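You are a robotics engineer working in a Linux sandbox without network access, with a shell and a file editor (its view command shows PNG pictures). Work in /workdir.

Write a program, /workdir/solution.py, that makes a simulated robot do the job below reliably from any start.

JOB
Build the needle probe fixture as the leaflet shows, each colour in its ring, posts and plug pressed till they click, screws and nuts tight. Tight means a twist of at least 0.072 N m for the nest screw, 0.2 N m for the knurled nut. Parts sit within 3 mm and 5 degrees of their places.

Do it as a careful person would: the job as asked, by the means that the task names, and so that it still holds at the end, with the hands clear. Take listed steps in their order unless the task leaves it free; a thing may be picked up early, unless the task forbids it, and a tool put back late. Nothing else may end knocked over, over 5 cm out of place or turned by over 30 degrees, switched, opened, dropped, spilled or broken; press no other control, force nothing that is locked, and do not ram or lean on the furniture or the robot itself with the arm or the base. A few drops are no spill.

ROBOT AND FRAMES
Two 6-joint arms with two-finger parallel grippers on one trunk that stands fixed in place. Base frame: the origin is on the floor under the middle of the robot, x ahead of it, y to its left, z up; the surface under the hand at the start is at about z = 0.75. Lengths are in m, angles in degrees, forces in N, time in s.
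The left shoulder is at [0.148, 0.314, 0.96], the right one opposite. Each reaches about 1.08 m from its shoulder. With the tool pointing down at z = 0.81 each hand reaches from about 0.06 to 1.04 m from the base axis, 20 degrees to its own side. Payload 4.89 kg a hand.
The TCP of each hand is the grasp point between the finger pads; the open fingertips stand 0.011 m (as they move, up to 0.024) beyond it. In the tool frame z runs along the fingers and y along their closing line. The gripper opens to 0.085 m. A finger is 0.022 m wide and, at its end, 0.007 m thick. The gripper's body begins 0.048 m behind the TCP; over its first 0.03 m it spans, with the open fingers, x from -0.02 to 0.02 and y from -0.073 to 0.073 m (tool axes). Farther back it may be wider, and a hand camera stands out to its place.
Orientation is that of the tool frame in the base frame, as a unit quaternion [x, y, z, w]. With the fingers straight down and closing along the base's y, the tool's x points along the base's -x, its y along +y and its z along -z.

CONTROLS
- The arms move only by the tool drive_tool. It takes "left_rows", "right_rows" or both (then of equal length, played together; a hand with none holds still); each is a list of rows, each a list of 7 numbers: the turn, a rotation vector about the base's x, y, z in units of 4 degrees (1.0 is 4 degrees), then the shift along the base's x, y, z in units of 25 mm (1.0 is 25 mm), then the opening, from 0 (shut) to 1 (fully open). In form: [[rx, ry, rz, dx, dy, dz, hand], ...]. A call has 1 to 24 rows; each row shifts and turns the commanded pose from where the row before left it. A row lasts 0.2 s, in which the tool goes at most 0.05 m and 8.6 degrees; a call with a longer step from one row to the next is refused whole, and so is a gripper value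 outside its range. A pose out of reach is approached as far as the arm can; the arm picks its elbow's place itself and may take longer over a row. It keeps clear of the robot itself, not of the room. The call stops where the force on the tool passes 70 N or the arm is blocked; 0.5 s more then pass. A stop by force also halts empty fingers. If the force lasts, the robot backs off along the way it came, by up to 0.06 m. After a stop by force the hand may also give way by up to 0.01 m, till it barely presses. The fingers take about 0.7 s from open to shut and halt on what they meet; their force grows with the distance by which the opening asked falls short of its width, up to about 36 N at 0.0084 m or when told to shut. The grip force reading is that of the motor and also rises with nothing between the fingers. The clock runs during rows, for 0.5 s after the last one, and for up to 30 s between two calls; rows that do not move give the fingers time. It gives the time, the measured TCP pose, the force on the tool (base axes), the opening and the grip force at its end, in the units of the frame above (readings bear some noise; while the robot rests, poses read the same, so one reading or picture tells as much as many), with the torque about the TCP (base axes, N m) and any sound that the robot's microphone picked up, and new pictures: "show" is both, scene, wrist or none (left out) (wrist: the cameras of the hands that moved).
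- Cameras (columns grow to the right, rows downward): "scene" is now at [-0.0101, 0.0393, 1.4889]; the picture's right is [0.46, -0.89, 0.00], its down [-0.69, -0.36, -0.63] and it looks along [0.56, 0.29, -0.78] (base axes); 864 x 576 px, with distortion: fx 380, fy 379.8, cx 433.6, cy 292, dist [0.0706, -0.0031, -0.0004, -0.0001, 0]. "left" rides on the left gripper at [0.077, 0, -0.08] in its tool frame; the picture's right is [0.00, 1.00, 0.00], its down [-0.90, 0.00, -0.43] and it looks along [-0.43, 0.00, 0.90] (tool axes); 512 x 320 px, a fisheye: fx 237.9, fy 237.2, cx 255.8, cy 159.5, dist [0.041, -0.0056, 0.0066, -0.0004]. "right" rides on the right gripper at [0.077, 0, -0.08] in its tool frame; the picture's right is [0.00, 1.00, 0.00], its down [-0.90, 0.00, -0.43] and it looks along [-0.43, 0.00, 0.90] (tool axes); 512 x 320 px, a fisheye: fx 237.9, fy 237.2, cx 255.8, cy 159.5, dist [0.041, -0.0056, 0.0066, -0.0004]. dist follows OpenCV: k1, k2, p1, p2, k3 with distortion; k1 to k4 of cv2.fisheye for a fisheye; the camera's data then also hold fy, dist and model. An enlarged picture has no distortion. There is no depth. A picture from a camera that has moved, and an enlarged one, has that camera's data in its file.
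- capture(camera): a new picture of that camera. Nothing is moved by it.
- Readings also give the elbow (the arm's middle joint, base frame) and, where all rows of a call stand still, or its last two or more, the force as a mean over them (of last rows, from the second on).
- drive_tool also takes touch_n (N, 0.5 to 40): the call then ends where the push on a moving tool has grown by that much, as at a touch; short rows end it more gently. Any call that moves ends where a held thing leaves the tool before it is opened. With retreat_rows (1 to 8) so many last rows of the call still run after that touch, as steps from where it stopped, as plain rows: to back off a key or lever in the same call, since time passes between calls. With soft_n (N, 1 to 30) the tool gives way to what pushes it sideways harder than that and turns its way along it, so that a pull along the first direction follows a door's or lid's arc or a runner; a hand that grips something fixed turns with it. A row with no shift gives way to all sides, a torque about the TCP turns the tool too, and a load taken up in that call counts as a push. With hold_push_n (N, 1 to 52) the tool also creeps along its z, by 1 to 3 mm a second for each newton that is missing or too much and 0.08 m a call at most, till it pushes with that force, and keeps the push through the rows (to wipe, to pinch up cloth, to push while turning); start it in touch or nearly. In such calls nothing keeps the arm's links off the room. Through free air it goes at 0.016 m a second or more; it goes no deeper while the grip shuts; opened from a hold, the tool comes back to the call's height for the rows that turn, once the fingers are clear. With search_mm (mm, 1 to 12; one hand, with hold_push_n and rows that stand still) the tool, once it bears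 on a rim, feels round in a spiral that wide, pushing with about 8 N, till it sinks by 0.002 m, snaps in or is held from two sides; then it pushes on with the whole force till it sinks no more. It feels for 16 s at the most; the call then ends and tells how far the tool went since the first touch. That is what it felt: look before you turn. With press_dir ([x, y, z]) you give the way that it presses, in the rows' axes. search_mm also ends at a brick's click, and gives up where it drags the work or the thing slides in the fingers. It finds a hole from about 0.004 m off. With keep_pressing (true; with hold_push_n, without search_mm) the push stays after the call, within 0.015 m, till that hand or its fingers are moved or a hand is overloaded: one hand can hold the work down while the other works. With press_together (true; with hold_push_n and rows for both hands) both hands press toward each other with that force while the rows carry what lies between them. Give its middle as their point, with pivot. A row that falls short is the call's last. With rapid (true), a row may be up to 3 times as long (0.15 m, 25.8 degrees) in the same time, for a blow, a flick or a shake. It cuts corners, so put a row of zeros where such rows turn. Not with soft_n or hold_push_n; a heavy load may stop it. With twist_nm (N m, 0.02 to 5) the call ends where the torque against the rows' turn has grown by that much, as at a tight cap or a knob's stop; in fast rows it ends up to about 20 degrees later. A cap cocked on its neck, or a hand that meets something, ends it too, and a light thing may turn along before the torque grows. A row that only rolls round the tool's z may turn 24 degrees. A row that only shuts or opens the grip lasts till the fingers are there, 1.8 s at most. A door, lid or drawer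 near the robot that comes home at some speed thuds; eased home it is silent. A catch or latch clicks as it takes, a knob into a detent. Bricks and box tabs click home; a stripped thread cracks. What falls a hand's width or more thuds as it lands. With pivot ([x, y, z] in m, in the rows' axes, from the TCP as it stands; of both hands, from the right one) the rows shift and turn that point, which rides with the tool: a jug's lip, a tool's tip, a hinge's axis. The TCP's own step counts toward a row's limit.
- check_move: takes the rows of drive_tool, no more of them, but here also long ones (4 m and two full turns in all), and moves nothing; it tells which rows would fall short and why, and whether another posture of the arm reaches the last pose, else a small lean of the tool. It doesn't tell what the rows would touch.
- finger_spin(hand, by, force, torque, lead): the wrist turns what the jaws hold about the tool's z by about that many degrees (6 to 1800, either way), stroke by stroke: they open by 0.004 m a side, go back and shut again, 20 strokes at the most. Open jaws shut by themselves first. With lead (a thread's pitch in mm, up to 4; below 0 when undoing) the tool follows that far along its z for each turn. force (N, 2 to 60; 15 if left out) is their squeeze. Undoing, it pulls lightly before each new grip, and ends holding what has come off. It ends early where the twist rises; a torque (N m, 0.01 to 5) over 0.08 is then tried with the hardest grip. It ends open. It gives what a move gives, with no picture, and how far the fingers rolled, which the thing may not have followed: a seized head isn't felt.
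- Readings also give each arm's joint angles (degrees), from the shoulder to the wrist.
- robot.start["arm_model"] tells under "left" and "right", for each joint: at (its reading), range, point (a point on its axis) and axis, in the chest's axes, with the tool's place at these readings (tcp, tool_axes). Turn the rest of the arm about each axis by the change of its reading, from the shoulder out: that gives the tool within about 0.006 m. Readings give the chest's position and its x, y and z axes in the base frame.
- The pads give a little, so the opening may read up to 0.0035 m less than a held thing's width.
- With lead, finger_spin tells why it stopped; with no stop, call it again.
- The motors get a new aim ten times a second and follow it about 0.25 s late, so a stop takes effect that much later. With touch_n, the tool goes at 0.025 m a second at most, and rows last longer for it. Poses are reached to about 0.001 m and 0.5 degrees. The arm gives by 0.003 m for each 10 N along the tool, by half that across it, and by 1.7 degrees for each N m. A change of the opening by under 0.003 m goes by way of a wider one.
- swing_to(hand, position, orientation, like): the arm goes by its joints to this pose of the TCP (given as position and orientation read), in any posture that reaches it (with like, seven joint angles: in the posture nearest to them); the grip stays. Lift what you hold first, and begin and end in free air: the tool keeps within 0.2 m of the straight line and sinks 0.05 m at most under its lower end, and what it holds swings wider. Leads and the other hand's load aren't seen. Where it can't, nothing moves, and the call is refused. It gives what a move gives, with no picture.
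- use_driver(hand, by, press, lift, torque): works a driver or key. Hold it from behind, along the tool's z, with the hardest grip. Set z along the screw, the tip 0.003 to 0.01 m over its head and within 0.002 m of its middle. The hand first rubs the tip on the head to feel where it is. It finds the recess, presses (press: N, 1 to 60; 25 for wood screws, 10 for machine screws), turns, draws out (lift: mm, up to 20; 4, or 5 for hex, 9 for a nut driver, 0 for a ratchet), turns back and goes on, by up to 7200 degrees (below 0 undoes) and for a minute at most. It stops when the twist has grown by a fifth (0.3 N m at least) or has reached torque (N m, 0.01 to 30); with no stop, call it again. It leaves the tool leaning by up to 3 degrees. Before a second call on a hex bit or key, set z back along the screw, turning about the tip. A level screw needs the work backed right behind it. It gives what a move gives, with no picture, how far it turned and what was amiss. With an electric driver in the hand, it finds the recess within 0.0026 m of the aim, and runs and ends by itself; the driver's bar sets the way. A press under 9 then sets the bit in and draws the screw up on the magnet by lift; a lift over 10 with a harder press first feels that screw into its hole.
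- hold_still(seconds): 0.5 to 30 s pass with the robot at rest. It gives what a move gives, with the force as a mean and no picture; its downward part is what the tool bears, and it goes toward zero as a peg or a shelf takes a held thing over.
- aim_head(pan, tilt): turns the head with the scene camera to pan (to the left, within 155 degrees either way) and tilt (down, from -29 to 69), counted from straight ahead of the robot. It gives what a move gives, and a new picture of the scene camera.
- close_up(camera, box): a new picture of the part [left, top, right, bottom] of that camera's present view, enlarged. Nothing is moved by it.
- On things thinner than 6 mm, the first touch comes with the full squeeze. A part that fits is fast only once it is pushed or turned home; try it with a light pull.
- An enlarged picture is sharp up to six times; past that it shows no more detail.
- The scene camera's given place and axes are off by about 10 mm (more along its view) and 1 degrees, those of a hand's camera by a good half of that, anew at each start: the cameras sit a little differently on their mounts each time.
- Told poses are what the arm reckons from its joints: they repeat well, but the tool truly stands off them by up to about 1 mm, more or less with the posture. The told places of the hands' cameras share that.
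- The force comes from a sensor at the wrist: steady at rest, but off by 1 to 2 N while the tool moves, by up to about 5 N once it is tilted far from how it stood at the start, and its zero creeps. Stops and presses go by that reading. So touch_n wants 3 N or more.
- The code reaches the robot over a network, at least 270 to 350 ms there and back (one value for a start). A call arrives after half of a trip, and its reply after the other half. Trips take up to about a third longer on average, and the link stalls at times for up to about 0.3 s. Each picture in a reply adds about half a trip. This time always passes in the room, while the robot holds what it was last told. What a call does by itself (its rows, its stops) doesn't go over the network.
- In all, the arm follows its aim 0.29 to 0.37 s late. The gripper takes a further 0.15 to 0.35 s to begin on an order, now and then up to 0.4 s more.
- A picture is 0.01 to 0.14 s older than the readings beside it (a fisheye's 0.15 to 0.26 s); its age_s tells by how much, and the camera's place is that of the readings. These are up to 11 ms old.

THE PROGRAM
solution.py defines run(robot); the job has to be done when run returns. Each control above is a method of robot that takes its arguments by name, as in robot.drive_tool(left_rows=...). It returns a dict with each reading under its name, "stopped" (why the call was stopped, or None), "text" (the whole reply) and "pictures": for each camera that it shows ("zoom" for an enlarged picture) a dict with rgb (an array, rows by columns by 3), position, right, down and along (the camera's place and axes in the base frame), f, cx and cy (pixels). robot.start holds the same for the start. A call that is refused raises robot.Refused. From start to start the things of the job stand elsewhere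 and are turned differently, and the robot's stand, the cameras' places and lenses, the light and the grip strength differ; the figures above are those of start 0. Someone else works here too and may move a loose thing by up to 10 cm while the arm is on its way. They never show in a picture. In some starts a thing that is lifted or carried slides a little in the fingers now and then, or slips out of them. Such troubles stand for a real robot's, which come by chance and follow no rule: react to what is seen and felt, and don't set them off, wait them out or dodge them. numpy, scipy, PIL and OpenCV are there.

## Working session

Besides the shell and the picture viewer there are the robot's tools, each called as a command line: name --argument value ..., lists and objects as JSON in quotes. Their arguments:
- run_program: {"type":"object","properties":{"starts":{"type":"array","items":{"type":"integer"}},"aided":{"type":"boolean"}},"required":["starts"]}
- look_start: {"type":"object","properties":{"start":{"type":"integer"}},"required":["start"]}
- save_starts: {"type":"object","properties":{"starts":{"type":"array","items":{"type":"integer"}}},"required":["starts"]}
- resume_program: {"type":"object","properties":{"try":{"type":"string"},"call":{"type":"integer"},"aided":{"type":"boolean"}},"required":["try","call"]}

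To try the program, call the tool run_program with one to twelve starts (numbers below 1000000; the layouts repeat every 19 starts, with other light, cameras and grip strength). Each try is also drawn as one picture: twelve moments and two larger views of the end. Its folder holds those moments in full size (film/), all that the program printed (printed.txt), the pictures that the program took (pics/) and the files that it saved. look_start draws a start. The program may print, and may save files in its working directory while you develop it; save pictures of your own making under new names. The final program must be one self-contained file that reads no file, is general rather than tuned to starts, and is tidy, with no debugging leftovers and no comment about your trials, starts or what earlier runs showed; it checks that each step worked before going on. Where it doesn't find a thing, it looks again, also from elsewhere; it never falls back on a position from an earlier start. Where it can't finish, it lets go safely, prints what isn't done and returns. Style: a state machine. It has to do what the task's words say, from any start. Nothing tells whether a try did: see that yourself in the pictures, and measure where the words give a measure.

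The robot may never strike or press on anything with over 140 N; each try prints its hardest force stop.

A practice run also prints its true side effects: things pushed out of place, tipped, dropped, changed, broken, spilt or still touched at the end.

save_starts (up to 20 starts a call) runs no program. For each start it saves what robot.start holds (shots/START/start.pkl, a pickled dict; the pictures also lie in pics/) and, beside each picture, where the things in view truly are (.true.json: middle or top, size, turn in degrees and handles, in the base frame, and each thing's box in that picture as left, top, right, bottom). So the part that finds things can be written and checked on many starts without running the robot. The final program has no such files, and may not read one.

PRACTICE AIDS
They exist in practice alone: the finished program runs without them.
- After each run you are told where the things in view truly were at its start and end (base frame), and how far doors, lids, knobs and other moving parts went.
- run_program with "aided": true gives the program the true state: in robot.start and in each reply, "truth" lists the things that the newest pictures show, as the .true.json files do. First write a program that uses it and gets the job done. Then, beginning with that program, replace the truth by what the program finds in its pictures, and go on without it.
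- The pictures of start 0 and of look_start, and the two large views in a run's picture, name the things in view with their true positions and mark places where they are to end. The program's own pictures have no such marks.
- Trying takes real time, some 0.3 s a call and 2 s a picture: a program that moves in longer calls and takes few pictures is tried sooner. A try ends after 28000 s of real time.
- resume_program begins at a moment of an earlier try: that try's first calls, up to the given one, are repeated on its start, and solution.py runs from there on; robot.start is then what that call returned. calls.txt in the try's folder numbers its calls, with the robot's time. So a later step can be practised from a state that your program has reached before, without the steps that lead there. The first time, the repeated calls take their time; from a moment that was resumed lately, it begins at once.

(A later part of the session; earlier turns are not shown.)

```bash
cd /workdir; cat src/f_bench.py
```

```text
# ---------------------------------------------------------------- the bench

Plan = namedtuple("Plan", "cost grip tool opening goal")
GRID = np.stack(np.meshgrid(np.arange(300, 1200, CELL), np.arange(-260, 1040, CELL), [0.0], indexing="ij"), -1)[:, :, 0]
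WITHIN_REACH = np.linalg.norm(GRID[..., :2] - SHOULDER[:2], axis=-1) < 1080
UNSEEN, BARE, COVERED, CLUTTER = range(4)
FAINT, PLAIN = 0.28, 0.4
RELEASE_GAP = 5.0
HANDY = np.array([480.0, 380.0, TABLE])


def cells_of(points):
    index = np.rint((np.asarray(points)[..., :2] - GRID[0, 0, :2]) / CELL)
    return tuple(np.moveaxis(np.clip(index, 0, np.array(GRID.shape[:2]) - 1).astype(int), -1, 0))


def morph(mask, operation, across):
    return cv2.morphologyEx(mask.astype(np.uint8), operation, np.ones((int(across / CELL) | 1,) * 2)) > 0


class Thing:
    def __init__(self, kind, frame):
        self.kind, self.pose, self.loose = kind, frame, bool(kind.grips)

    def centre(self):
        return self.kind.centre(self.pose)

    def surface(self):
        return apply(self.pose, self.kind.surface)

    def distance(self, points):
        return self.kind.shape.distance(apply(inverse(self.pose), points))


class Bench:
    """What is known to be where, and how the hand can get at it."""

    def __init__(self):
        self.table = TABLE
        self.things = []
        self.ground = np.full(GRID.shape[:2], UNSEEN)
        self.walls, self.walled_off = np.zeros((0, 3)), ~WITHIN_REACH
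        self.failed_tools, self.missed_places, self.last_seen = [], [], {}

    def loose(self, kind):
        return [thing for thing in self.things if thing.kind is kind and thing.loose]

    def others(self, *but):
        return [thing for thing in self.things if thing not in but]

    def screens(self, *but):
        return [(thing.kind.shape, thing.pose) for thing in self.others(*but)]

    def forget(self, thing, place):
        self.things, self.last_seen[thing.kind] = self.others(thing), place

    def settled(self, kind, frame):
        """The pose, raised out of the table if it is in it."""
        return shifted(frame, UP * max(self.table - apply(frame, kind.surface)[:, 2].min(), 0))

    def heights(self, *but):
        """For each cell of the table, the top of what is known to be there."""
        tops = np.full(GRID.shape[:2], self.table)
        for thing in self.others(*but):
            points = thing.surface()
            np.maximum.at(tops, cells_of(points), points[:, 2])
        return cv2.morphologyEx(tops, cv2.MORPH_CLOSE, np.ones((3, 3)))

    def note_ground(self, pictures):
        """Marks where the table is bare, and where it holds something that is no part of the kit."""
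        cells, bare = GRID + UP * self.table, np.zeros(GRID.shape[:2], bool)
        for picture in pictures:
            seen = picture.shows(cells, grow=2)
            bare |= seen & (picture.colour_at("wood", cells) > 0.5)
            odd = seen & ~bare
            self.ground[odd & (self.ground == UNSEEN)] = COVERED
            odd[odd] = picture.shows(cells[odd], self.screens(), grow=4)
            self.ground[odd] = CLUTTER
        self.ground[bare] = BARE

    def note_walls(self):
        """Takes whatever is large and stands behind bare table, as the leaflet does, for a wall."""
        bare = self.ground == BARE
        labels = cv2.connectedComponents(morph(bare, cv2.MORPH_CLOSE, 12).astype(np.uint8))[1]
        bare &= labels == np.bincount(labels[bare], minlength=1).argmax()
        labels = cv2.connectedComponents(morph(~bare, cv2.MORPH_OPEN, 130).astype(np.uint8))[1]
        outer = np.isin(labels, np.r_[labels[-1], labels[:, 0], labels[:, -1]]) & (labels > 0)
        large = morph(outer, cv2.MORPH_DILATE, 20) & ~bare
        foot = large & ~morph(large, cv2.MORPH_ERODE, 12) & np.maximum.accumulate(bare, axis=0)
        self.walls = (GRID[foot][::2, None] + np.outer(self.table + np.arange(0, 330, 10), UP)).reshape(-1, 3)
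        self.walled_off = self.walled_off | large

    def empty_slots(self):
        """Poses in the probe block at which no probe is known to be."""
        slots = [block.pose @ slot for block in self.things if block.kind is BLOCK for slot in BLOCK_SLOTS]
        return [slot for slot in slots
                if all(thing.distance(apply(slot, [UP * 43]))[0] > 0 for thing in self.things)]

    def is_free(self, kind, frame):
        """Whether a thing could be there, as nothing else is."""
        points = apply(frame, kind.surface[::3])
        overlaps = ((thing.distance(points) < (2 if thing.kind is kind else -1.5)).mean() for thing in self.things)
        return (points[:, 2].min() > self.table - 6 and not self.walled_off[cells_of(frame[:3, 3])]
                and all(overlap < 0.15 for overlap in overlaps))

    def rank(self, kind, sighting):
        """A sighting's quality, better with bare table round it and worse where the hand has missed."""
        centre = kind.centre(sighting.pose)
        bare = self.ground[cells_of(centre + (kind.radius + 4) * compass(16))] == BARE
        misses = sum(level_gap(place, centre) < 10 for place in self.missed_places)
        return sighting.quality + 0.2 * bare.mean() - 0.1 * misses

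    def candidates(self, pictures, kind, fallen):
        """Sightings of a kind where nothing is known to be, likeliest first."""
        places, screens = GRID + self.heights()[..., None] * UP, self.screens()
        places = places[~self.walled_off & (fallen | (places[..., 2] < self.table + 1))]
        found = [sighting for picture in pictures for sighting in detect(picture, kind, places, screens, fallen)
                 if sighting.quality > FAINT]
        if fallen:
            found = [confirm(pictures, kind, sighting.pose, screens) for sighting in found]
        found = [sighting for sighting in found if self.is_free(kind, sighting.pose)]
        found.sort(key=lambda sighting: -self.rank(kind, sighting))
        DEV.say('  cand', kind.name, [(round(float(s.quality), 2), *kind.centre(s.pose).round().astype(int).tolist(), round(tilt_of(s.pose))) for s in found[:8]])  #dev
        return found

    def discover(self, pictures, kind, count=1, fallen=False):
        """Adds up to so many further things of a kind that the pictures show."""
        for sighting in self.candidates(pictures, kind, fallen):
            if count and sighting.quality > (0.5 if kind.flat else PLAIN) and self.is_free(kind, sighting.pose):
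                self.things.append(Thing(kind, self.settled(kind, sighting.pose)))
                self.things[-1].quality = sighting.quality  #dev
                count -= 1

    def discover_probes(self, pictures):
        """Adds the probes that the pictures show in their block."""
        for slot in self.empty_slots():
            found = []
            for picture, kind in product(pictures, PROBES.values()):
                if picture.colour_at(kind.shape.colours[0], apply(slot, kind.shape.spots)).mean() > 0.3:
                    frame = fit([picture], kind, slot, STANDING, 2, self.screens())
                    found.append((quality(picture, kind, frame, self.screens()), Thing(kind, frame)))
            best, thing = max(found, key=lambda option: option[0], default=(0, None))
            if best > FAINT:
                thing.quality = best  #dev
                self.things.append(thing)

    def lying_on(self, thing):
        """A loose thing that lies on this one, if any."""
        tops = self.heights(*self.others(thing))
        for other in self.others(thing):
            points = other.surface()
            over = tops[cells_of(points)] > self.table
            if other.loose and over.sum() > 20 and points[over, 2].min() > thing.pose[2, 3] + 3:
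                return other
        return None

    def propped_up(self):
        """The largest loose flat thing that isn't flat on the table, and so may hide another."""
        propped = [thing for thing in self.things
                   if thing.loose and thing.kind.flat and thing.pose[2, 3] > self.table + 3]
        return max(propped, key=lambda thing: thing.kind.radius, default=None)

    def revise(self, pictures):
        """Forgets the loose things that the pictures should show and don't, and finds the probes anew."""
        for thing in [thing for thing in self.things if thing.loose or thing.kind is BLOCK]:
            screens, spots = self.screens(thing), apply(thing.pose, thing.kind.shape.spots)
            witnesses = [picture for picture in pictures if picture.shows(spots, screens).mean() > 0.7]
            if witnesses and all(recognise(picture, thing.kind, thing.pose, screens).quality < FAINT
                                 for picture in witnesses):
                DEV.say('  gone', thing.kind.name, loud=True)  #dev
                self.forget(thing, thing.centre())
        if all(thing.kind is not BLOCK for thing in self.things):
            self.discover(pictures, BLOCK)
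        self.discover_probes(pictures)

    def resting_places(self, thing):
        """Lists of poses at which to set a thing down: upright first, and then on its side."""
        kind = thing.kind
        if kind in PROBES.values():
            yield self.empty_slots()
        else:
            yield self.spare_places(thing, kind.attitudes(np.eye(3), 45))
        if kind.rests:
            yield self.spare_places(thing, kind.attitudes(kind.rests[0], 90)[1::2])

    def resting_place(self, thing, grip):
        """Where to set down a thing that is held with this grip, or None."""
        for goals in self.resting_places(thing):
            frames = [frame for goal in goals for frame in thing.kind.alike(goal)]
            frame = self.best_hold(frames, grip, grip.width + RELEASE_GAP, self.solids(thing))[1]
            if frame is not None:
                return frame
        return None

    def spare_places(self, thing, attitudes):
        """For each attitude, a pose on the bare table with as much room round it as can be had."""
        taken = (self.ground != BARE) | (self.heights() > self.table)
        room = CELL * cv2.distanceTransform((~morph(taken, cv2.MORPH_OPEN, 8)).astype(np.uint8), cv2.DIST_L2, 5)
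        places = GRID[::4, ::4].reshape(-1, 3) + UP * self.table
        poses = []
        for attitude in attitudes:
            outline = apply(attitude, thing.kind.surface[::len(thing.kind.surface) // 100 + 1])
            least = room[cells_of(places[:, None] + outline)].min(1)
            best = np.argmax(np.minimum(least, 70) - np.linalg.norm(places - (thing.centre() + HANDY) / 2, axis=1) / 10)
            if least[best] > 12:
                poses.append(shifted(attitude, places[best]))
        return poses

    def crowding(self, tool, width, opening, solids):
        """How tight it is round the hand in this pose; infinite if it would touch something."""
        hand = hand_shape(opening)
        tool = tool @ pose((0, 0, max(fingertip(width) - fingertip(opening), 0)))

        def clearance(points, reach):
            near = points[np.abs(points[:, :2] - tool[:2, 3]).max(1) < reach]
            return hand.distance(apply(inverse(tool), near)).min(initial=99)

        reach = 110 + 3 * (180 - tilt_of(tool))
        gap = min(clearance(solids, reach), clearance(self.walls, reach) - 2)
        lowest = min(apply(tool, corners_of(*box))[:, 2].min() for box in hand.boxes)
        if gap < 0.3 or lowest < self.table + 0.6:
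            return np.inf
        clutter = GRID[self.ground == CLUTTER] + UP * self.table
        failures = sum(np.linalg.norm(failed[:3, 3] - tool[:3, 3]) < 12
                       and np.linalg.norm(rotvec_of(failed[:3, :3] @ tool[:3, :3].T)) < 40
                       for failed in self.failed_tools)
        return (12 / (1 + min(gap, 11)) - 1 + 8 * failures
                + 7 * ramp(clearance(clutter + UP * 14, reach), 6, -1)
                + 3 * ramp(clearance(clutter + UP * 35, reach), 6, -1))

    def best_hold(self, frames, grip, opening, solids):
        """The cost and the pose of the easiest of a part's poses to hold it in with this grip."""
        best = (np.inf, None)
        for cost, frame in sorted(((strain(frame @ grip.tool), frame) for frame in frames), key=lambda x: x[0]):
            if cost >= best[0] - 0.5:
                break
            cost += self.crowding(frame @ grip.tool, grip.width, opening, solids)
            best = min(best, (cost, frame), key=lambda option: option[0])
        return best

    def can_hold(self, thing, frame, grip):
        return self.best_hold([frame], grip, grip.width + RELEASE_GAP, self.solids(thing))[1] is not None

    def solids(self, *but):
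        return np.vstack([thing.surface() for thing in self.others(*but)])

    def plan(self, thing, goals):
        """The easiest way to take a thing and put it at one of the goals, or None."""
        kind, solids = thing.kind, self.solids(thing)
        goals = [frame for goal in goals for frame in kind.alike(goal)]
        best = Plan(np.inf, *[None] * 4)
        for grip, (spare, extra) in product(kind.grips, ((14, 0), (7, 2))):
            if grip.cost + extra >= best.cost - 1:
                continue
            taking, source = self.best_hold(kind.alike(thing.pose), grip, grip.width + spare, solids)
            cost = grip.cost + extra + taking
            if cost < best.cost:
                putting, goal = self.best_hold(goals, grip, grip.width + RELEASE_GAP, solids)
                if cost + putting < best.cost:
                    best = Plan(cost + putting, grip, source @ grip.tool, grip.width + spare, goal)
        return best if best.grip else None
```

```bash
cd /workdir; cat src/a_geom.py src/b_shape.py src/e_arm.py
```

```text
"""Builds the needle probe fixture of the leaflet with the left arm.

Lengths are in mm and angles in degrees; a pose is a 4 x 4 matrix in the base
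frame. A part's own frame has its origin under its middle, z up and x along it.
"""
from collections import namedtuple
from enum import Enum, auto
from itertools import product

import cv2
import numpy as np
from scipy.optimize import least_squares
from scipy.spatial.transform import Rotation

TABLE = 750.0
UP = np.array([0.0, 0.0, 1.0])
FINGERS_DOWN = np.diag([-1.0, 1.0, -1.0])


# ---------------------------------------------------------------- geometry

def unit(v):
    v = np.asarray(v, float)
    return v / np.maximum(np.linalg.norm(v, axis=-1, keepdims=True), 1e-9)


def turn(rotvec):
    return Rotation.from_rotvec(np.array(rotvec, float), degrees=True).as_matrix()


def rotvec_of(matrix):
    return Rotation.from_matrix(matrix).as_rotvec(degrees=True)


def pose(place=(0, 0, 0), axes=None, yaw=0.0):
    result = np.eye(4)
    result[:3, :3] = turn(UP * yaw) if axes is None else axes
    result[:3, 3] = place
    return result


def inverse(frame):
    return pose(-frame[:3, :3].T @ frame[:3, 3], frame[:3, :3].T)


def apply(frame, points):
    return np.asarray(points, float) @ frame[:3, :3].T + frame[:3, 3]


def shifted(frame, by):
    return pose(frame[:3, 3] + by, frame[:3, :3])


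def turned(frame, rotvec, about):
    """The frame after a turn (base axes) about a point."""
    matrix = turn(rotvec)
    return pose(about - matrix @ about, matrix) @ frame


def swing(a, b):
    """The shortest turn from direction a to direction b."""
    axis = np.cross(a, b)
    angle = np.degrees(np.arctan2(np.linalg.norm(axis), np.dot(a, b)))
    return unit(axis) * angle


def angle_between(a, b):
    return float(np.degrees(np.arctan2(np.linalg.norm(np.cross(a, b)), np.dot(a, b))))


def yaw_of(frame):
    return float(np.degrees(np.arctan2(frame[1, 0], frame[0, 0])))


def tilt_of(frame):
    return angle_between(frame[:3, 2], UP)


def wrap(angle):
    return (angle + 180.0) % 360.0 - 180.0


def level_gap(a, b):
    return float(np.hypot(a[0] - b[0], a[1] - b[1]))


def compass(count):
    """Level directions, evenly spread."""
    a = np.arange(count) * 2 * np.pi / count
    return np.c_[np.cos(a), np.sin(a), 0 * a]


def corners_of(low, high):
    return np.array(list(product(*zip(low, high))), float)


# ---------------------------------------------------------------- shapes

class Shape:
    """A thing made of boxes and upright cylinders, with the edges and colours that it shows."""

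    def __init__(self, step):
        self.step = step
        self.boxes, self.cylinders, self.walls = [], [], []
        self.points, self.tangents = np.zeros((0, 3)), np.zeros((0, 3))
        self.spots, self.colours = np.zeros((0, 3)), []

    def _add(self, points, tangents):
        self.points = np.vstack([self.points, points])
        self.tangents = np.vstack([self.tangents, np.broadcast_to(tangents, points.shape)])
        return self

    def line(self, a, b):
        a, b = np.array(a, float), np.array(b, float)
        count = max(1, round(np.linalg.norm(b - a) / self.step))
        return self._add(a + np.outer((np.arange(count) + 0.5) / count, b - a), unit(b - a))

    def rectangle(self, x, y, length, width, z):
        corners = [(x + i * length / 2, y + j * width / 2, z)
                   for i, j in ((1, 1), (-1, 1), (-1, -1), (1, -1))]
        for k in range(4):
            self.line(corners[k - 1], corners[k])
        return self

    def circle(self, x, y, radius, z):
        out = compass(max(12, round(2 * np.pi * radius / self.step)))
        return self._add((x, y, z) + radius * out, np.cross(UP, out))

    def box(self, x, y, length, width, low, high, edges="top"):
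        self.boxes.append((np.array([x - length / 2, y - width / 2, low]),
                           np.array([x + length / 2, y + width / 2, high])))
        if "top" in edges:
            self.rectangle(x, y, length, width, high)
        if "foot" in edges:
            self.rectangle(x, y, length, width, low)
        if "side" in edges:
            for i in (-length / 2, length / 2):
                for j in (-width / 2, width / 2):
                    self.line((x + i, y + j, low), (x + i, y + j, high))
        return self

    def cylinder(self, x, y, radius, low, high, edges="top side"):
        self.cylinders.append((x, y, radius, low, high))
        if "top" in edges:
            self.circle(x, y, radius, high)
        if "foot" in edges:
            self.circle(x, y, radius, low)
        if "side" in edges:
            count = max(1, round((high - low) / self.step))
            self.walls += [(x, y, low + (high - low) * (k + 0.5) / count, radius, side)
                           for k in range(count) for side in (-1, 1)]
        return self

    def paint(self, colour, spots):
        self.spots = np.vstack([self.spots, spots])
        self.colours += [colour] * len(spots)
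        return self

    def paint_ring(self, colour, x, y, radius, z, count=6):
        return self.paint(colour, (x, y, z) + radius * compass(count))

    def carry(self, other, offset):
        """Adds the solids of another shape."""
        dx, dy, dz = offset
        self.boxes += [(low + offset, high + offset) for low, high in other.boxes]
        self.cylinders += [(x + dx, y + dy, radius, low + dz, high + dz) for x, y, radius, low, high in other.cylinders]
        return self

    def bounds(self):
        corners = [corner for box in self.boxes for corner in box]
        for x, y, radius, low, high in self.cylinders:
            corners += [(x - radius, y - radius, low), (x + radius, y + radius, high)]
        return np.min(corners, axis=0), np.max(corners, axis=0)

    def surface(self):
        """Points spread over all of the solids' faces."""
        def spread(low, high):
            return np.linspace(low, high, int((high - low) / 4) + 2)

        points = []
        for low, high in self.boxes:
            grid = np.stack(np.meshgrid(*map(spread, low, high)), -1).reshape(-1, 3)
            points.append(grid[((grid == low) | (grid == high)).any(1)])
        for x, y, radius, low, high in self.cylinders:
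            points += [(x, y, z) + radius * compass(16) for z in spread(low, high)]
            points += [(x, y, z) + radius / 2 * compass(6) for z in (low, high)]
        return np.vstack(points)

    def distance(self, points):
        """How far each point is from the solids; below zero inside them."""
        beyond = [np.maximum(low - points, points - high) for low, high in self.boxes]
        for x, y, radius, low, high in self.cylinders:
            beyond.append(np.c_[np.linalg.norm(points[:, :2] - (x, y), axis=1) - radius,
                                np.maximum(low - points[:, 2], points[:, 2] - high)])
        return np.min([np.linalg.norm(np.maximum(gaps, 0), axis=1) + np.minimum(gaps.max(1), 0)
                       for gaps in beyond], axis=0)

    def hides(self, points, eye, grow=-0.1):
        """Which points lie behind the solids as seen from the eye (all in the shape's frame)."""
        ray = unit(eye - points)
        ray = np.where(np.abs(ray) < 1e-9, 1e-9, ray)
        hidden = np.zeros(len(points), bool)
        for low, high in self.boxes:
            a, b = (low - grow - points) / ray, (high + grow - points) / ray
            enter, leave = np.minimum(a, b).max(1), np.maximum(a, b).min(1)
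            hidden |= leave > np.maximum(enter, 0)
        for x, y, radius, low, high in self.cylinders:
            off = points[:, :2] - (x, y)
            square = (ray[:, :2] ** 2).sum(1)
            middle = -(off * ray[:, :2]).sum(1) / square
            room = middle ** 2 - ((off ** 2).sum(1) - (radius + grow) ** 2) / square
            half = np.sqrt(np.maximum(room, 0))
            a, b = (low - grow - points[:, 2]) / ray[:, 2], (high + grow - points[:, 2]) / ray[:, 2]
            enter = np.maximum(middle - half, np.minimum(a, b))
            leave = np.minimum(middle + half, np.maximum(a, b))
            hidden |= leave > np.maximum(enter, 0)
        return hidden

    def outline(self, eye):
        """Points and tangents of the edges and silhouettes that the eye sees."""
        points, tangents = self.points, self.tangents
        if self.walls:
            walls = np.array(self.walls)
            toward = eye[:2] - walls[:, :2]
            spread = np.arccos(np.minimum(walls[:, 3] / np.linalg.norm(toward, axis=1), 1))
            a = np.arctan2(toward[:, 1], toward[:, 0]) + walls[:, 4] * spread
            rim = (walls[:, :3] + walls[:, 3:4] * np.c_[np.cos(a), np.sin(a), 0 * a])[spread > 1.2]
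            points = np.vstack([points, rim])
            tangents = np.vstack([tangents, np.tile(UP, (len(rim), 1))])
        seen = ~self.hides(points, eye)
        return points[seen], tangents[seen]


# ---------------------------------------------------------------- the arm

SHOULDER = np.array([60.0, 420.0, 960.0])
SIDE_OFFSET, WRIST_OFFSET, HAND_LENGTH, LONGEST_SPAN = 134.0, 100.0, 242.0, 800.0
CLEAR_HEIGHT = TABLE + 92
WIDE_OPEN = 85.0
HAND_CORNERS = np.vstack([corners_of(*box) for box in hand_shape(12).boxes])


class Dropped(Exception):
    """The held part has left the fingers."""


class Blocked(Exception):
    """A move through free air did not get to its end."""


def arm_posture(tool):
    """For a tool pose: the arm's bearing, the span of its long links and the height of their end."""
    wrist = tool[:3, 3] - HAND_LENGTH * tool[:3, 2] - SHOULDER
    bearing = np.arctan2(wrist[1], wrist[0]) + np.arcsin(min(SIDE_OFFSET / np.hypot(*wrist[:2]), 1))
    ahead = np.array([np.cos(bearing), np.sin(bearing), 0])
    joint = wrist - WRIST_OFFSET * unit(np.cross(tool[:3, 2], np.cross(UP, ahead)))
    return np.degrees(bearing), np.hypot(joint @ ahead, joint[2]), joint[2] + SHOULDER[2]


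def heading(tool):
    """The tool's roll, counted as the wrist has to turn for it, and its lean as a rotation vector."""
    lean, bearing = swing(-UP, tool[:3, 2]), arm_posture(tool)[0]
    return bearing + wrap(yaw_of(turn(-lean) @ tool[:3, :3] @ FINGERS_DOWN) - bearing), lean


def raised(tool, load=()):
    """The pose over this one at which the hand and its load are above all on the table."""
    lowest = apply(tool, np.vstack([HAND_CORNERS, *load]))[:, 2].min()
    return shifted(tool, UP * max(CLEAR_HEIGHT - lowest, 0))


def strain(tool):
    """How awkward a tool pose is for the arm; infinite if it is out of reach."""
    (bearing, _, height), (roll, lean) = arm_posture(tool), heading(tool)
    span = arm_posture(shifted(tool, UP * (CLEAR_HEIGHT - TABLE)))[1]
    if not 200 < span < LONGEST_SPAN or abs(roll - bearing) > 160 or height < TABLE + 145:
        return np.inf
    return abs(roll) / 90 + np.linalg.norm(lean) / 15 + 3 * ramp(span, LONGEST_SPAN - 25, LONGEST_SPAN)


def is_near(tool, other):
    return level_gap(tool[:, 3], other[:, 3]) < 45 and np.linalg.norm(rotvec_of(tool[:3, :3] @ other[:3, :3].T)) < 35


def path(start, end, step):
    """Poses from one to the other, a row apart."""
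    (roll, lean), (end_roll, end_lean) = heading(start), heading(end)
    shift, angle = end[:3, 3] - start[:3, 3], abs(end_roll - roll) + np.linalg.norm(end_lean - lean)
    count = int(max(np.linalg.norm(shift) / step, angle / 8.3)) + 1
    return [pose(start[:3, 3] + part * shift,
                 turn(lean + part * (end_lean - lean)) @ turn(UP * (roll + part * (end_roll - roll))) @ FINGERS_DOWN)
            for part in np.arange(1, count + 1) / count]


class Arm:
    """The left arm. 'tool' is its measured pose and 'aim' the commanded one."""

    def __init__(self, robot):
        self.robot = robot
        self.load, self.load_width, self.clicked = (), None, False
        self.read(robot.start)
        self.aim, self.opening = self.tool, self.width
        self.lens = robot.start["pictures"]["left"]
        self.mount = inverse(self.tool) @ told_camera(self.lens)
        self.mount_error, self.gains = np.eye(4), np.ones(3)

    def read(self, reply):
        self.tool = pose(1000 * np.array(reply["left_position"]),
                         Rotation.from_quat(reply["left_orientation"]).as_matrix())
        self.width = 1000 * reply["left_width"]
        self.stop = reply["stopped"] or ""
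        self.clicked |= "heard: snap" in reply["text"]
        DEV.reply(self, reply)  #dev
        if self.stop or "out of reach" in reply["text"]:
            self.aim = self.tool
        if self.load_width and ("left the tool" in self.stop or self.width < self.load_width / 2):
            self.load, self.load_width = (), None
            raise Dropped

    def play(self, poses, openings=None, **options):
        """Runs through poses, one to a row; tells whether it was stopped on the way."""
        steps = list(zip(poses, openings or [self.opening] * len(poses)))
        for first in range(0, len(steps), 24):
            rows = []
            for target, self.opening in steps[first:first + 24]:
                rows.append([*rotvec_of(target[:3, :3] @ self.aim[:3, :3].T) / 4,
                             *(target[:3, 3] - self.aim[:3, 3]) / 25, min(self.opening / WIDE_OPEN, 1)])
                self.aim = target
            self.read(self.robot.drive_tool(left_rows=np.round(rows, 6).tolist(), **options))
            if self.stop:
                return True
        return False

    def move(self, *targets, step=40):
        """Moves through free air by way of the targets."""
        poses = [self.aim]
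        for target in targets:
            poses += path(poses[-1], target, step)
        if self.play(poses[1:]) or np.linalg.norm(self.tool[:3, 3] - poses[-1][:3, 3]) > 6:
            raise Blocked
        self.aim = self.tool

    def rise(self):
        if raised(self.aim, self.load)[2, 3] > self.aim[2, 3] + 3:
            self.move(raised(self.aim, self.load), step=12 if self.load_width else 20)

    def travel(self, target, lane):
        """Goes to the target, or over it if it is low; far moves and turns are made no farther out than the lane."""
        self.rise()
        ends = [self.aim, raised(target, self.load)]
        if not is_near(*ends):
            ends[1:1] = [shifted(end, (min(lane - end[0, 3], 0), 0, 0)) for end in ends]
        self.move(*(raised(stage, self.load) for leg in zip(ends, ends[1:]) for stage in path(*leg, 38)), step=49)

    def lower(self, stages, force):
        """Goes straight down by stages of (height, step) till it meets this force; tells whether it did."""
        poses = [self.aim]
        for height, step in stages:
            if height < poses[-1][2, 3]:
                poses += path(poses[-1], shifted(poses[-1], UP * (height - poses[-1][2, 3])), step)
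        return self.play(poses[1:], touch_n=force)

    def feel_for_hole(self):
        self.play([self.aim] * 3, hold_push_n=8, search_mm=4, press_dir=[0, 0, -1])
        self.aim = self.tool

    def hold(self, corners):
        """Notes that a part with these corners (tool frame) is between the fingers."""
        self.load, self.load_width = corners, self.width

    def open_to(self, opening):
        self.load, self.load_width = (), None
        if abs(opening - self.opening) > 0.5:
            self.play([self.aim], [opening])

    def spin(self, **options):
        self.read(self.robot.finger_spin(hand="left", **options))
        self.aim, self.opening = self.tool, self.width

    def look(self, point, radius):
        """An enlarged picture of what lies within the radius of a point."""
        local = apply(inverse(self.tool @ self.mount @ self.mount_error), point)
        angle = np.arctan2(np.hypot(*local[:2]), local[2])
        outward = self.lens["f"] * angle * (1 + self.lens["dist"][0] * angle ** 2) * unit(local[:2])
        size = np.array(self.lens["rgb"].shape[1::-1])
        half = int(np.clip(self.lens["f"] * np.arctan2(radius, np.linalg.norm(local)), 43, size[1] / 2))
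        middle = np.clip(np.rint(outward + (self.lens["cx"], self.lens["cy"])), half, size - half).astype(int)
        reply = self.robot.close_up(camera="left", box=np.r_[middle - half, middle + half].tolist())
        DEV.picture(self, reply)  #dev
        return Picture(reply["pictures"]["zoom"], (finger_shape(self.width), self.tool), self.mount_error, self.gains)

    def outlook(self, point, roll, distance):
        """A tool pose from which the camera sees the point aslant, out of the glare and past the fingers."""
        axes = turn(UP * roll) @ turn((0, -12, 0)) @ FINGERS_DOWN
        sight = turn(UP * roll) @ turn((0, -27, 0)) @ -UP
        return pose(point - distance * sight - axes @ self.mount[:3, 3], axes)


def park_right_arm(robot):
    """Takes the right hand up and out of the way; tells whether it got there."""
    here = 1000 * np.array(robot.start["right_position"])
    for target in ((min(here[0], 500), here[1], 1100), (400, -520, 1100)):
        count = int(np.linalg.norm(target - here) / 45) + 1
        row = [0.0, 0.0, 0.0, *((target - here) / count / 25).tolist(), 1.0]
        here = 1000 * np.array(robot.drive_tool(right_rows=[row] * count)["right_position"])
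    return here[1] < -400
```

```bash
cd /workdir; cat src/c_parts.py
```

```text
# ---------------------------------------------------------------- the gripper

PAD_HALF = 11.0
Grip = namedtuple("Grip", "tool width cost")


def fingertip(opening):
    """How far the fingertips stand beyond the TCP."""
    return np.sqrt(57.15 ** 2 - (opening / 2 - 5.8) ** 2) - 32.85


def finger_shape(opening):
    tip, half = fingertip(opening), opening / 2
    shape = Shape(4)
    for side in (-1, 1):
        shape.box(0, side * (half + 3.75), 2 * PAD_HALF, 7.5, tip - 38, tip, "")
        shape.box(0, side * (half + 13), 17, 12, tip - 40, tip - 9, "")
        shape.box(0, side * (half + 18), 39, 34, tip - 62, tip - 37, "")
    return shape.box(0, 0, 40, 146, -75, -52, "")


def hand_shape(opening):
    """The fingers with the gripper's body and its camera."""
    shape = finger_shape(opening).box(0, 0, 40, 146, -75, -42, "")
    return shape.box(0, 0, 84, 100, -230, -68, "").box(68, 0, 56, 40, -115, -66, "")


def grip(width, height, yaw=0, x=0, pitch=0, along=0, depth=0, cost=0):
    """A grip in the part's frame.

    The part's point (x, 0, height) lies 'along' from the pads' middle line and 'depth'
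    from their tips. With a pitch the hand leans to the side of its camera.
    """
    axes = turn(UP * yaw) @ turn((0, -pitch, 0)) @ FINGERS_DOWN
    place = np.array([x, 0, height]) - axes @ (along, 0, fingertip(width) - depth)
    return Grip(pose(place, axes), width, cost + abs(pitch) / 5 + abs(x) / 10)


def upright_grips(width, heights, yaws=(0,), places=(0,), pitches=(0, 12, -12, 24, -24, 36, -36)):
    """Grips from above whose lowest pad corner is at one of the heights, best at the first."""
    return [grip(width, height + PAD_HALF * abs(np.sin(np.radians(pitch))) / 2, yaw, x, pitch,
                 np.sign(pitch) * PAD_HALF / 2, cost=2 * heights.index(height))
            for height, yaw, x, pitch in product(heights, yaws, places, pitches)]


def corner_grips(width, height, radius, yaws=(0,), pitches=(36, 45, -45, -54, 90, -90, 126, 135, -135, -144)):
    """Slanted grips by the pads' corners, which can turn a part onto or off its side."""
    grips = []
    for yaw, pitch in product(yaws, pitches):
        sin, cos = np.sin(np.radians(pitch)), np.cos(np.radians(pitch))
        sunk = min(radius - 1.5, 8.0)
        along = -np.sign(round(sin * cos, 3)) * (PAD_HALF - sunk * abs(cos))
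        grips.append(grip(width, height, yaw, 0, pitch, along, sunk * abs(sin), cost=4))
    return grips


# ---------------------------------------------------------------- the kit

class Kind:
    """A sort of part: its shape, the turn after which it looks the same, and how to hold it.

    'rests' are the turns from upright in which it can come to rest after a fall. A flat kind has
    none, but may lie aslant on something else.
    """

    def __init__(self, name, shape, symmetry, grips=(), rests=(), grid=1.2, flat=False):
        self.name, self.shape, self.symmetry, self.grid, self.flat = name, shape, symmetry, grid, flat
        self.grips = sorted(grips, key=lambda option: option.cost)
        self.rests = [turn(rest) for rest in rests]
        self.surface = shape.surface()
        self.corners = corners_of(*shape.bounds())
        self.anchor = shape.spots[np.array(shape.colours) == shape.colours[0]].mean(0)
        self.middle = np.r_[self.corners.mean(0)[:2], self.anchor[2]]
        self.radius = float(np.linalg.norm(self.surface - self.middle, axis=1).max())

    def centre(self, frame):
        return apply(frame, self.middle)

    def attitudes(self, axes, step=None):
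        """Poses in which it rests this way up on the plane z = 0, with its main colour over the origin."""
        step = step or min(15.0, np.degrees(1.5 * self.grid / self.radius))
        height = -((self.surface - self.anchor) @ axes.T)[:, 2].min()
        span = self.symmetry if abs(axes[2, 2]) > 0.9 else 360
        return [pose(UP * height, yaw=yaw) @ pose(-axes @ self.anchor, axes)
                for yaw in (np.arange(0, span, step) if span != ROUND else [0])]

    def alike(self, frame):
        """The poses that can't be told from this one."""
        if self.symmetry == ROUND and 30 < tilt_of(frame) < 150:
            frame = frame @ pose(yaw=np.degrees(np.arctan2(frame[2, 1], frame[2, 0])))
            return [frame, frame @ pose(yaw=180)]
        return [frame @ pose(yaw=yaw) for yaw in range(0, 360, self.symmetry)]


ROUND = 15
PLATE, STUD_TOP = 13.0, 71.0
STUDS, SCREW_HOLES, DOWELS = (-85, 85), (-56, 56), (-26, 26)
POST_RINGS = {"red": (-62, -52), "black": (-26, -52)}
SOCKET = (50, -52)
PROBE_RINGS = [("black", -39, 16), ("green", -13, 16), ("red", 13, 16), ("yellow", 39, 16),
               ("red", -39, -16), ("yellow", -13, -16), ("green", 13, -16), ("white", 39, -16)]
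BLOCK_SLOTS = [pose((x, y, 6)) for x, y in product((-54, -18, 18, 54), (-21, 21))]
ON_SIDE, ON_HEAD, ON_FOOT = (0, 90, 0), (0, 180, 0), (0, 0, 0)


def make_base(steps=()):
    """The base, partly hidden by the parts of these steps."""
    shape = Shape(4).box(0, -7.5, 207.8, 124.8, 0, PLATE).box(*SOCKET, 29.2, 13.2, PLATE, PLATE + 6.2, "top foot")
    for stud, hole, dowel in zip(STUDS, SCREW_HOLES, DOWELS):
        shape.cylinder(stud, 0, 4, PLATE, STUD_TOP - 1, "side").circle(hole, 0, 3.1, PLATE)
        shape.cylinder(dowel, 0, 3, PLATE, PLATE + 6, "")
    for colour, (x, y) in POST_RINGS.items():
        shape.circle(x, y, 10.4, PLATE).circle(x, y, 4.6, PLATE).paint_ring(colour, x, y, 7.5, PLATE, 4)
    shape.paint("pale", [(x, y, PLATE) for x, y in product((-95, 10, 95), (-60, 45))])
    for step in steps:
        shape.carry(step.kind.shape, step.place[:3, 3])
    return Kind("base", shape, 360, grid=4, flat=True)


def make_block():
    shape = Shape(4).box(0, 0, 140, 72, 0, 38, "top side foot")
    for slot in BLOCK_SLOTS:
        shape.circle(*slot[:2, 3], 6.25, slot[2, 3] + 53.2)
    shape.paint("black", [(x, y, 38) for x, y in product((-66, -36, 0, 36, 66), (-32, 0, 32))])
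    return Kind("probe block", shape, 180, grid=4)


def make_nest():
    shape = Shape(3).box(0, 0, 130, 58, 0, 7.5, "side").rectangle(0, 0, 93.8, 58, 13)
    for side in (-1, 1):
        shape.box(side * 45.9, 0, 2, 58, 7, 13, "").box(0, side * 28, 93.8, 2, 7, 13, "")
        shape.line((side * 65, -29, 8), (side * 65, 29, 8))
        for y in (-29, 29):
            shape.line((side * 47, y, 8), (side * 65, y, 8))
        shape.circle(side * SCREW_HOLES[1], 0, 2.9, 7.7).circle(side * DOWELS[1], 0, 3.2, 7.5)
    shape.paint("pale", [(x, y, 8) for x, y in product((-58, -35, 0, 35, 58), (-19, 19))])
    grips = upright_grips(58, (2, 5), places=(0, 16, -16, 32, -32), pitches=(0, 20, -20))
    return Kind("nest", shape, 180, grips, grid=4, flat=True)


def make_board():
    shape = Shape(2.5).box(0, 0, 86, 50, 0, 1.7).box(0, 0, 19.8, 14.9, 1.7, 15.5, "top side foot")
    shape.box(-37, 0, 10, 16, 1.7, 8.6, "top side foot")
    for _, x, y in PROBE_RINGS:
        shape.circle(x, y, 2.7, 1.7)
    shape.paint("red", [(x, y, 1.7) for x, y in product((-31, -21, 21, 31), (-15, 15))])
    shape.paint_ring("black", 0, 0, 4, 15.5, 3).paint_ring("pale", -37, 0, 2.5, 8.6, 3)
    grips = upright_grips(15, (4.5,), (0, 180)) + upright_grips(20, (4.5,), (90, 270))
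    return Kind("board", shape, 360, grips, grid=3, flat=True)


def make_bridge():
    shape = Shape(4).box(0, 0, 195.7, 55.9, 0, 12, "top side")
    shape.paint("blue", [(x, y, 12) for x, y in product((-88, -62, 62, 88), (-18, 18))])
    for x in STUDS:
        shape.circle(x, 0, 5.3, 12)
    for colour, x, y in PROBE_RINGS:
        shape.circle(x, y, 9.9, 12).circle(x, y, 4.3, 12).paint_ring(colour, x, y, 7.1, 12, 2)
    grips = upright_grips(56, (2, 4, 6), (0, 180), (0, 20, -20, 40, -40), (0, 20, -20))
    return Kind("bridge", shape, 360, grips, grid=4, flat=True)


def make_screw():
    shape = Shape(0.8).cylinder(0, 0, 4.46, 11.8, 15.05, "top side foot").cylinder(0, 0, 3.64, 15, 16, "top")
    shape.circle(0, 0, 2.86, 16).cylinder(0, 0, 2.52, 1.2, 11.8, "side foot").cylinder(0, 0, 2, 0, 2, "")
    shape.paint_ring("steel", 0, 0, 2, 15.5).paint("steel", [(0, 0, z) for z in (2, 4, 6, 8)])
    grips = [grip(8.8, 11.5, pitch=15, along=6.5), *(grip(8.8, 12, pitch=pitch, along=8) for pitch in (25, 35))]
    grips += corner_grips(8.8, 13.8, 4.4, pitches=(28, 33, 81, -99, -140, -150))
    return Kind("screw", shape, ROUND, grips, [(0, 81, 0), ON_HEAD, ON_FOOT], grid=0.9)


def make_sleeve():
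    shape = Shape(1.5).cylinder(0, 0, 9, 0.4, 29.7, "top side foot").circle(0, 0, 4.55, 29.7).circle(0, 0, 4.55, 0.4)
    shape.paint_ring("white", 0, 0, 7, 30).paint_ring("white", 0, 0, 6, 15).paint_ring("white", 0, 0, 6, 3)
    return Kind("sleeve", shape, ROUND, upright_grips(18, (15, 21)) + corner_grips(18, 21, 9), [ON_SIDE])


def make_nut():
    shape = Shape(1.5).cylinder(0, 0, 12.5, 4.4, 13.9, "top side foot").circle(0, 0, 4.3, 13.9)
    shape.cylinder(0, 0, 8, 0, 4.4, "side foot").circle(0, 0, 4.3, 0)
    shape.paint_ring("brass", 0, 0, 9.5, 13).paint_ring("brass", 0, 0, 10.5, 6)
    return Kind("nut", shape, ROUND, upright_grips(24, (3.5, 7)) + corner_grips(24, 9, 12), [ON_SIDE, ON_HEAD, ON_FOOT])


def make_post(colour):
    shape = Shape(1.2).cylinder(0, 0, 7.1, 7.9, 29.9, "top side foot").circle(0, 0, 1.95, 29.9)
    shape.cylinder(0, 0, 2.9, 0, 8, "side")
    shape.paint_ring(colour, 0, 0, 5.5, 28).paint_ring(colour, 0, 0, 5.5, 10)
    grips = upright_grips(14.4, (14, 22)) + corner_grips(14.4, 22, 7.2)
    return Kind(colour + " post", shape, ROUND, grips, [ON_SIDE, ON_HEAD, ON_FOOT])


def make_plug():
    shape = Shape(1.5).box(0, 0, 31.6, 13.4, 5.8, 23.1, "top side foot").box(0, 0, 23.5, 7.2, 0, 5.8, "side foot")
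    shape.paint("orange", corners_of((-13, -4.5, 8), (13, 4.5, 22)))
    grips = upright_grips(32, (10,), (90,)) + upright_grips(14, (10,))
    grips += corner_grips(32, 17, 7, (90,)) + corner_grips(14, 17, 16)
    return Kind("plug", shape, 180, grips, [(90, 0, 0), ON_SIDE, ON_HEAD, ON_FOOT])


def make_probe(colour):
    shape = Shape(1.2).cylinder(0, 0, 6.25, 31.4, 52.3, "top side foot").cylinder(0, 0, 5.3, 52, 53.5, "top")
    shape.cylinder(0, 0, 2.45, 53, 54.1, "top").circle(0, 0, 1.45, 54.1)
    shape.cylinder(0, 0, 3, 12, 31.4, "side foot").cylinder(0, 0, 0.65, 0, 12, "side")
    shape.paint_ring(colour, 0, 0, 4.8, 50).paint_ring(colour, 0, 0, 4.8, 35)
    grips = upright_grips(12.5, (41, 46), pitches=(0, 12, 24))
    grips += corner_grips(12.5, 47, 6.2, pitches=(32, 38, 45, -45, -54, 90, -90))
    return Kind(colour + " probe", shape, ROUND, grips, [ON_SIDE], grid=1.8)


BASE, BLOCK, NEST, BOARD, BRIDGE = make_base(), make_block(), make_nest(), make_board(), make_bridge()
SCREW, SLEEVE, NUT, PLUG = make_screw(), make_sleeve(), make_nut(), make_plug()
POSTS = {colour: make_post(colour) for colour in POST_RINGS}
PROBES = {colour: make_probe(colour) for colour, _, _ in PROBE_RINGS}
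```

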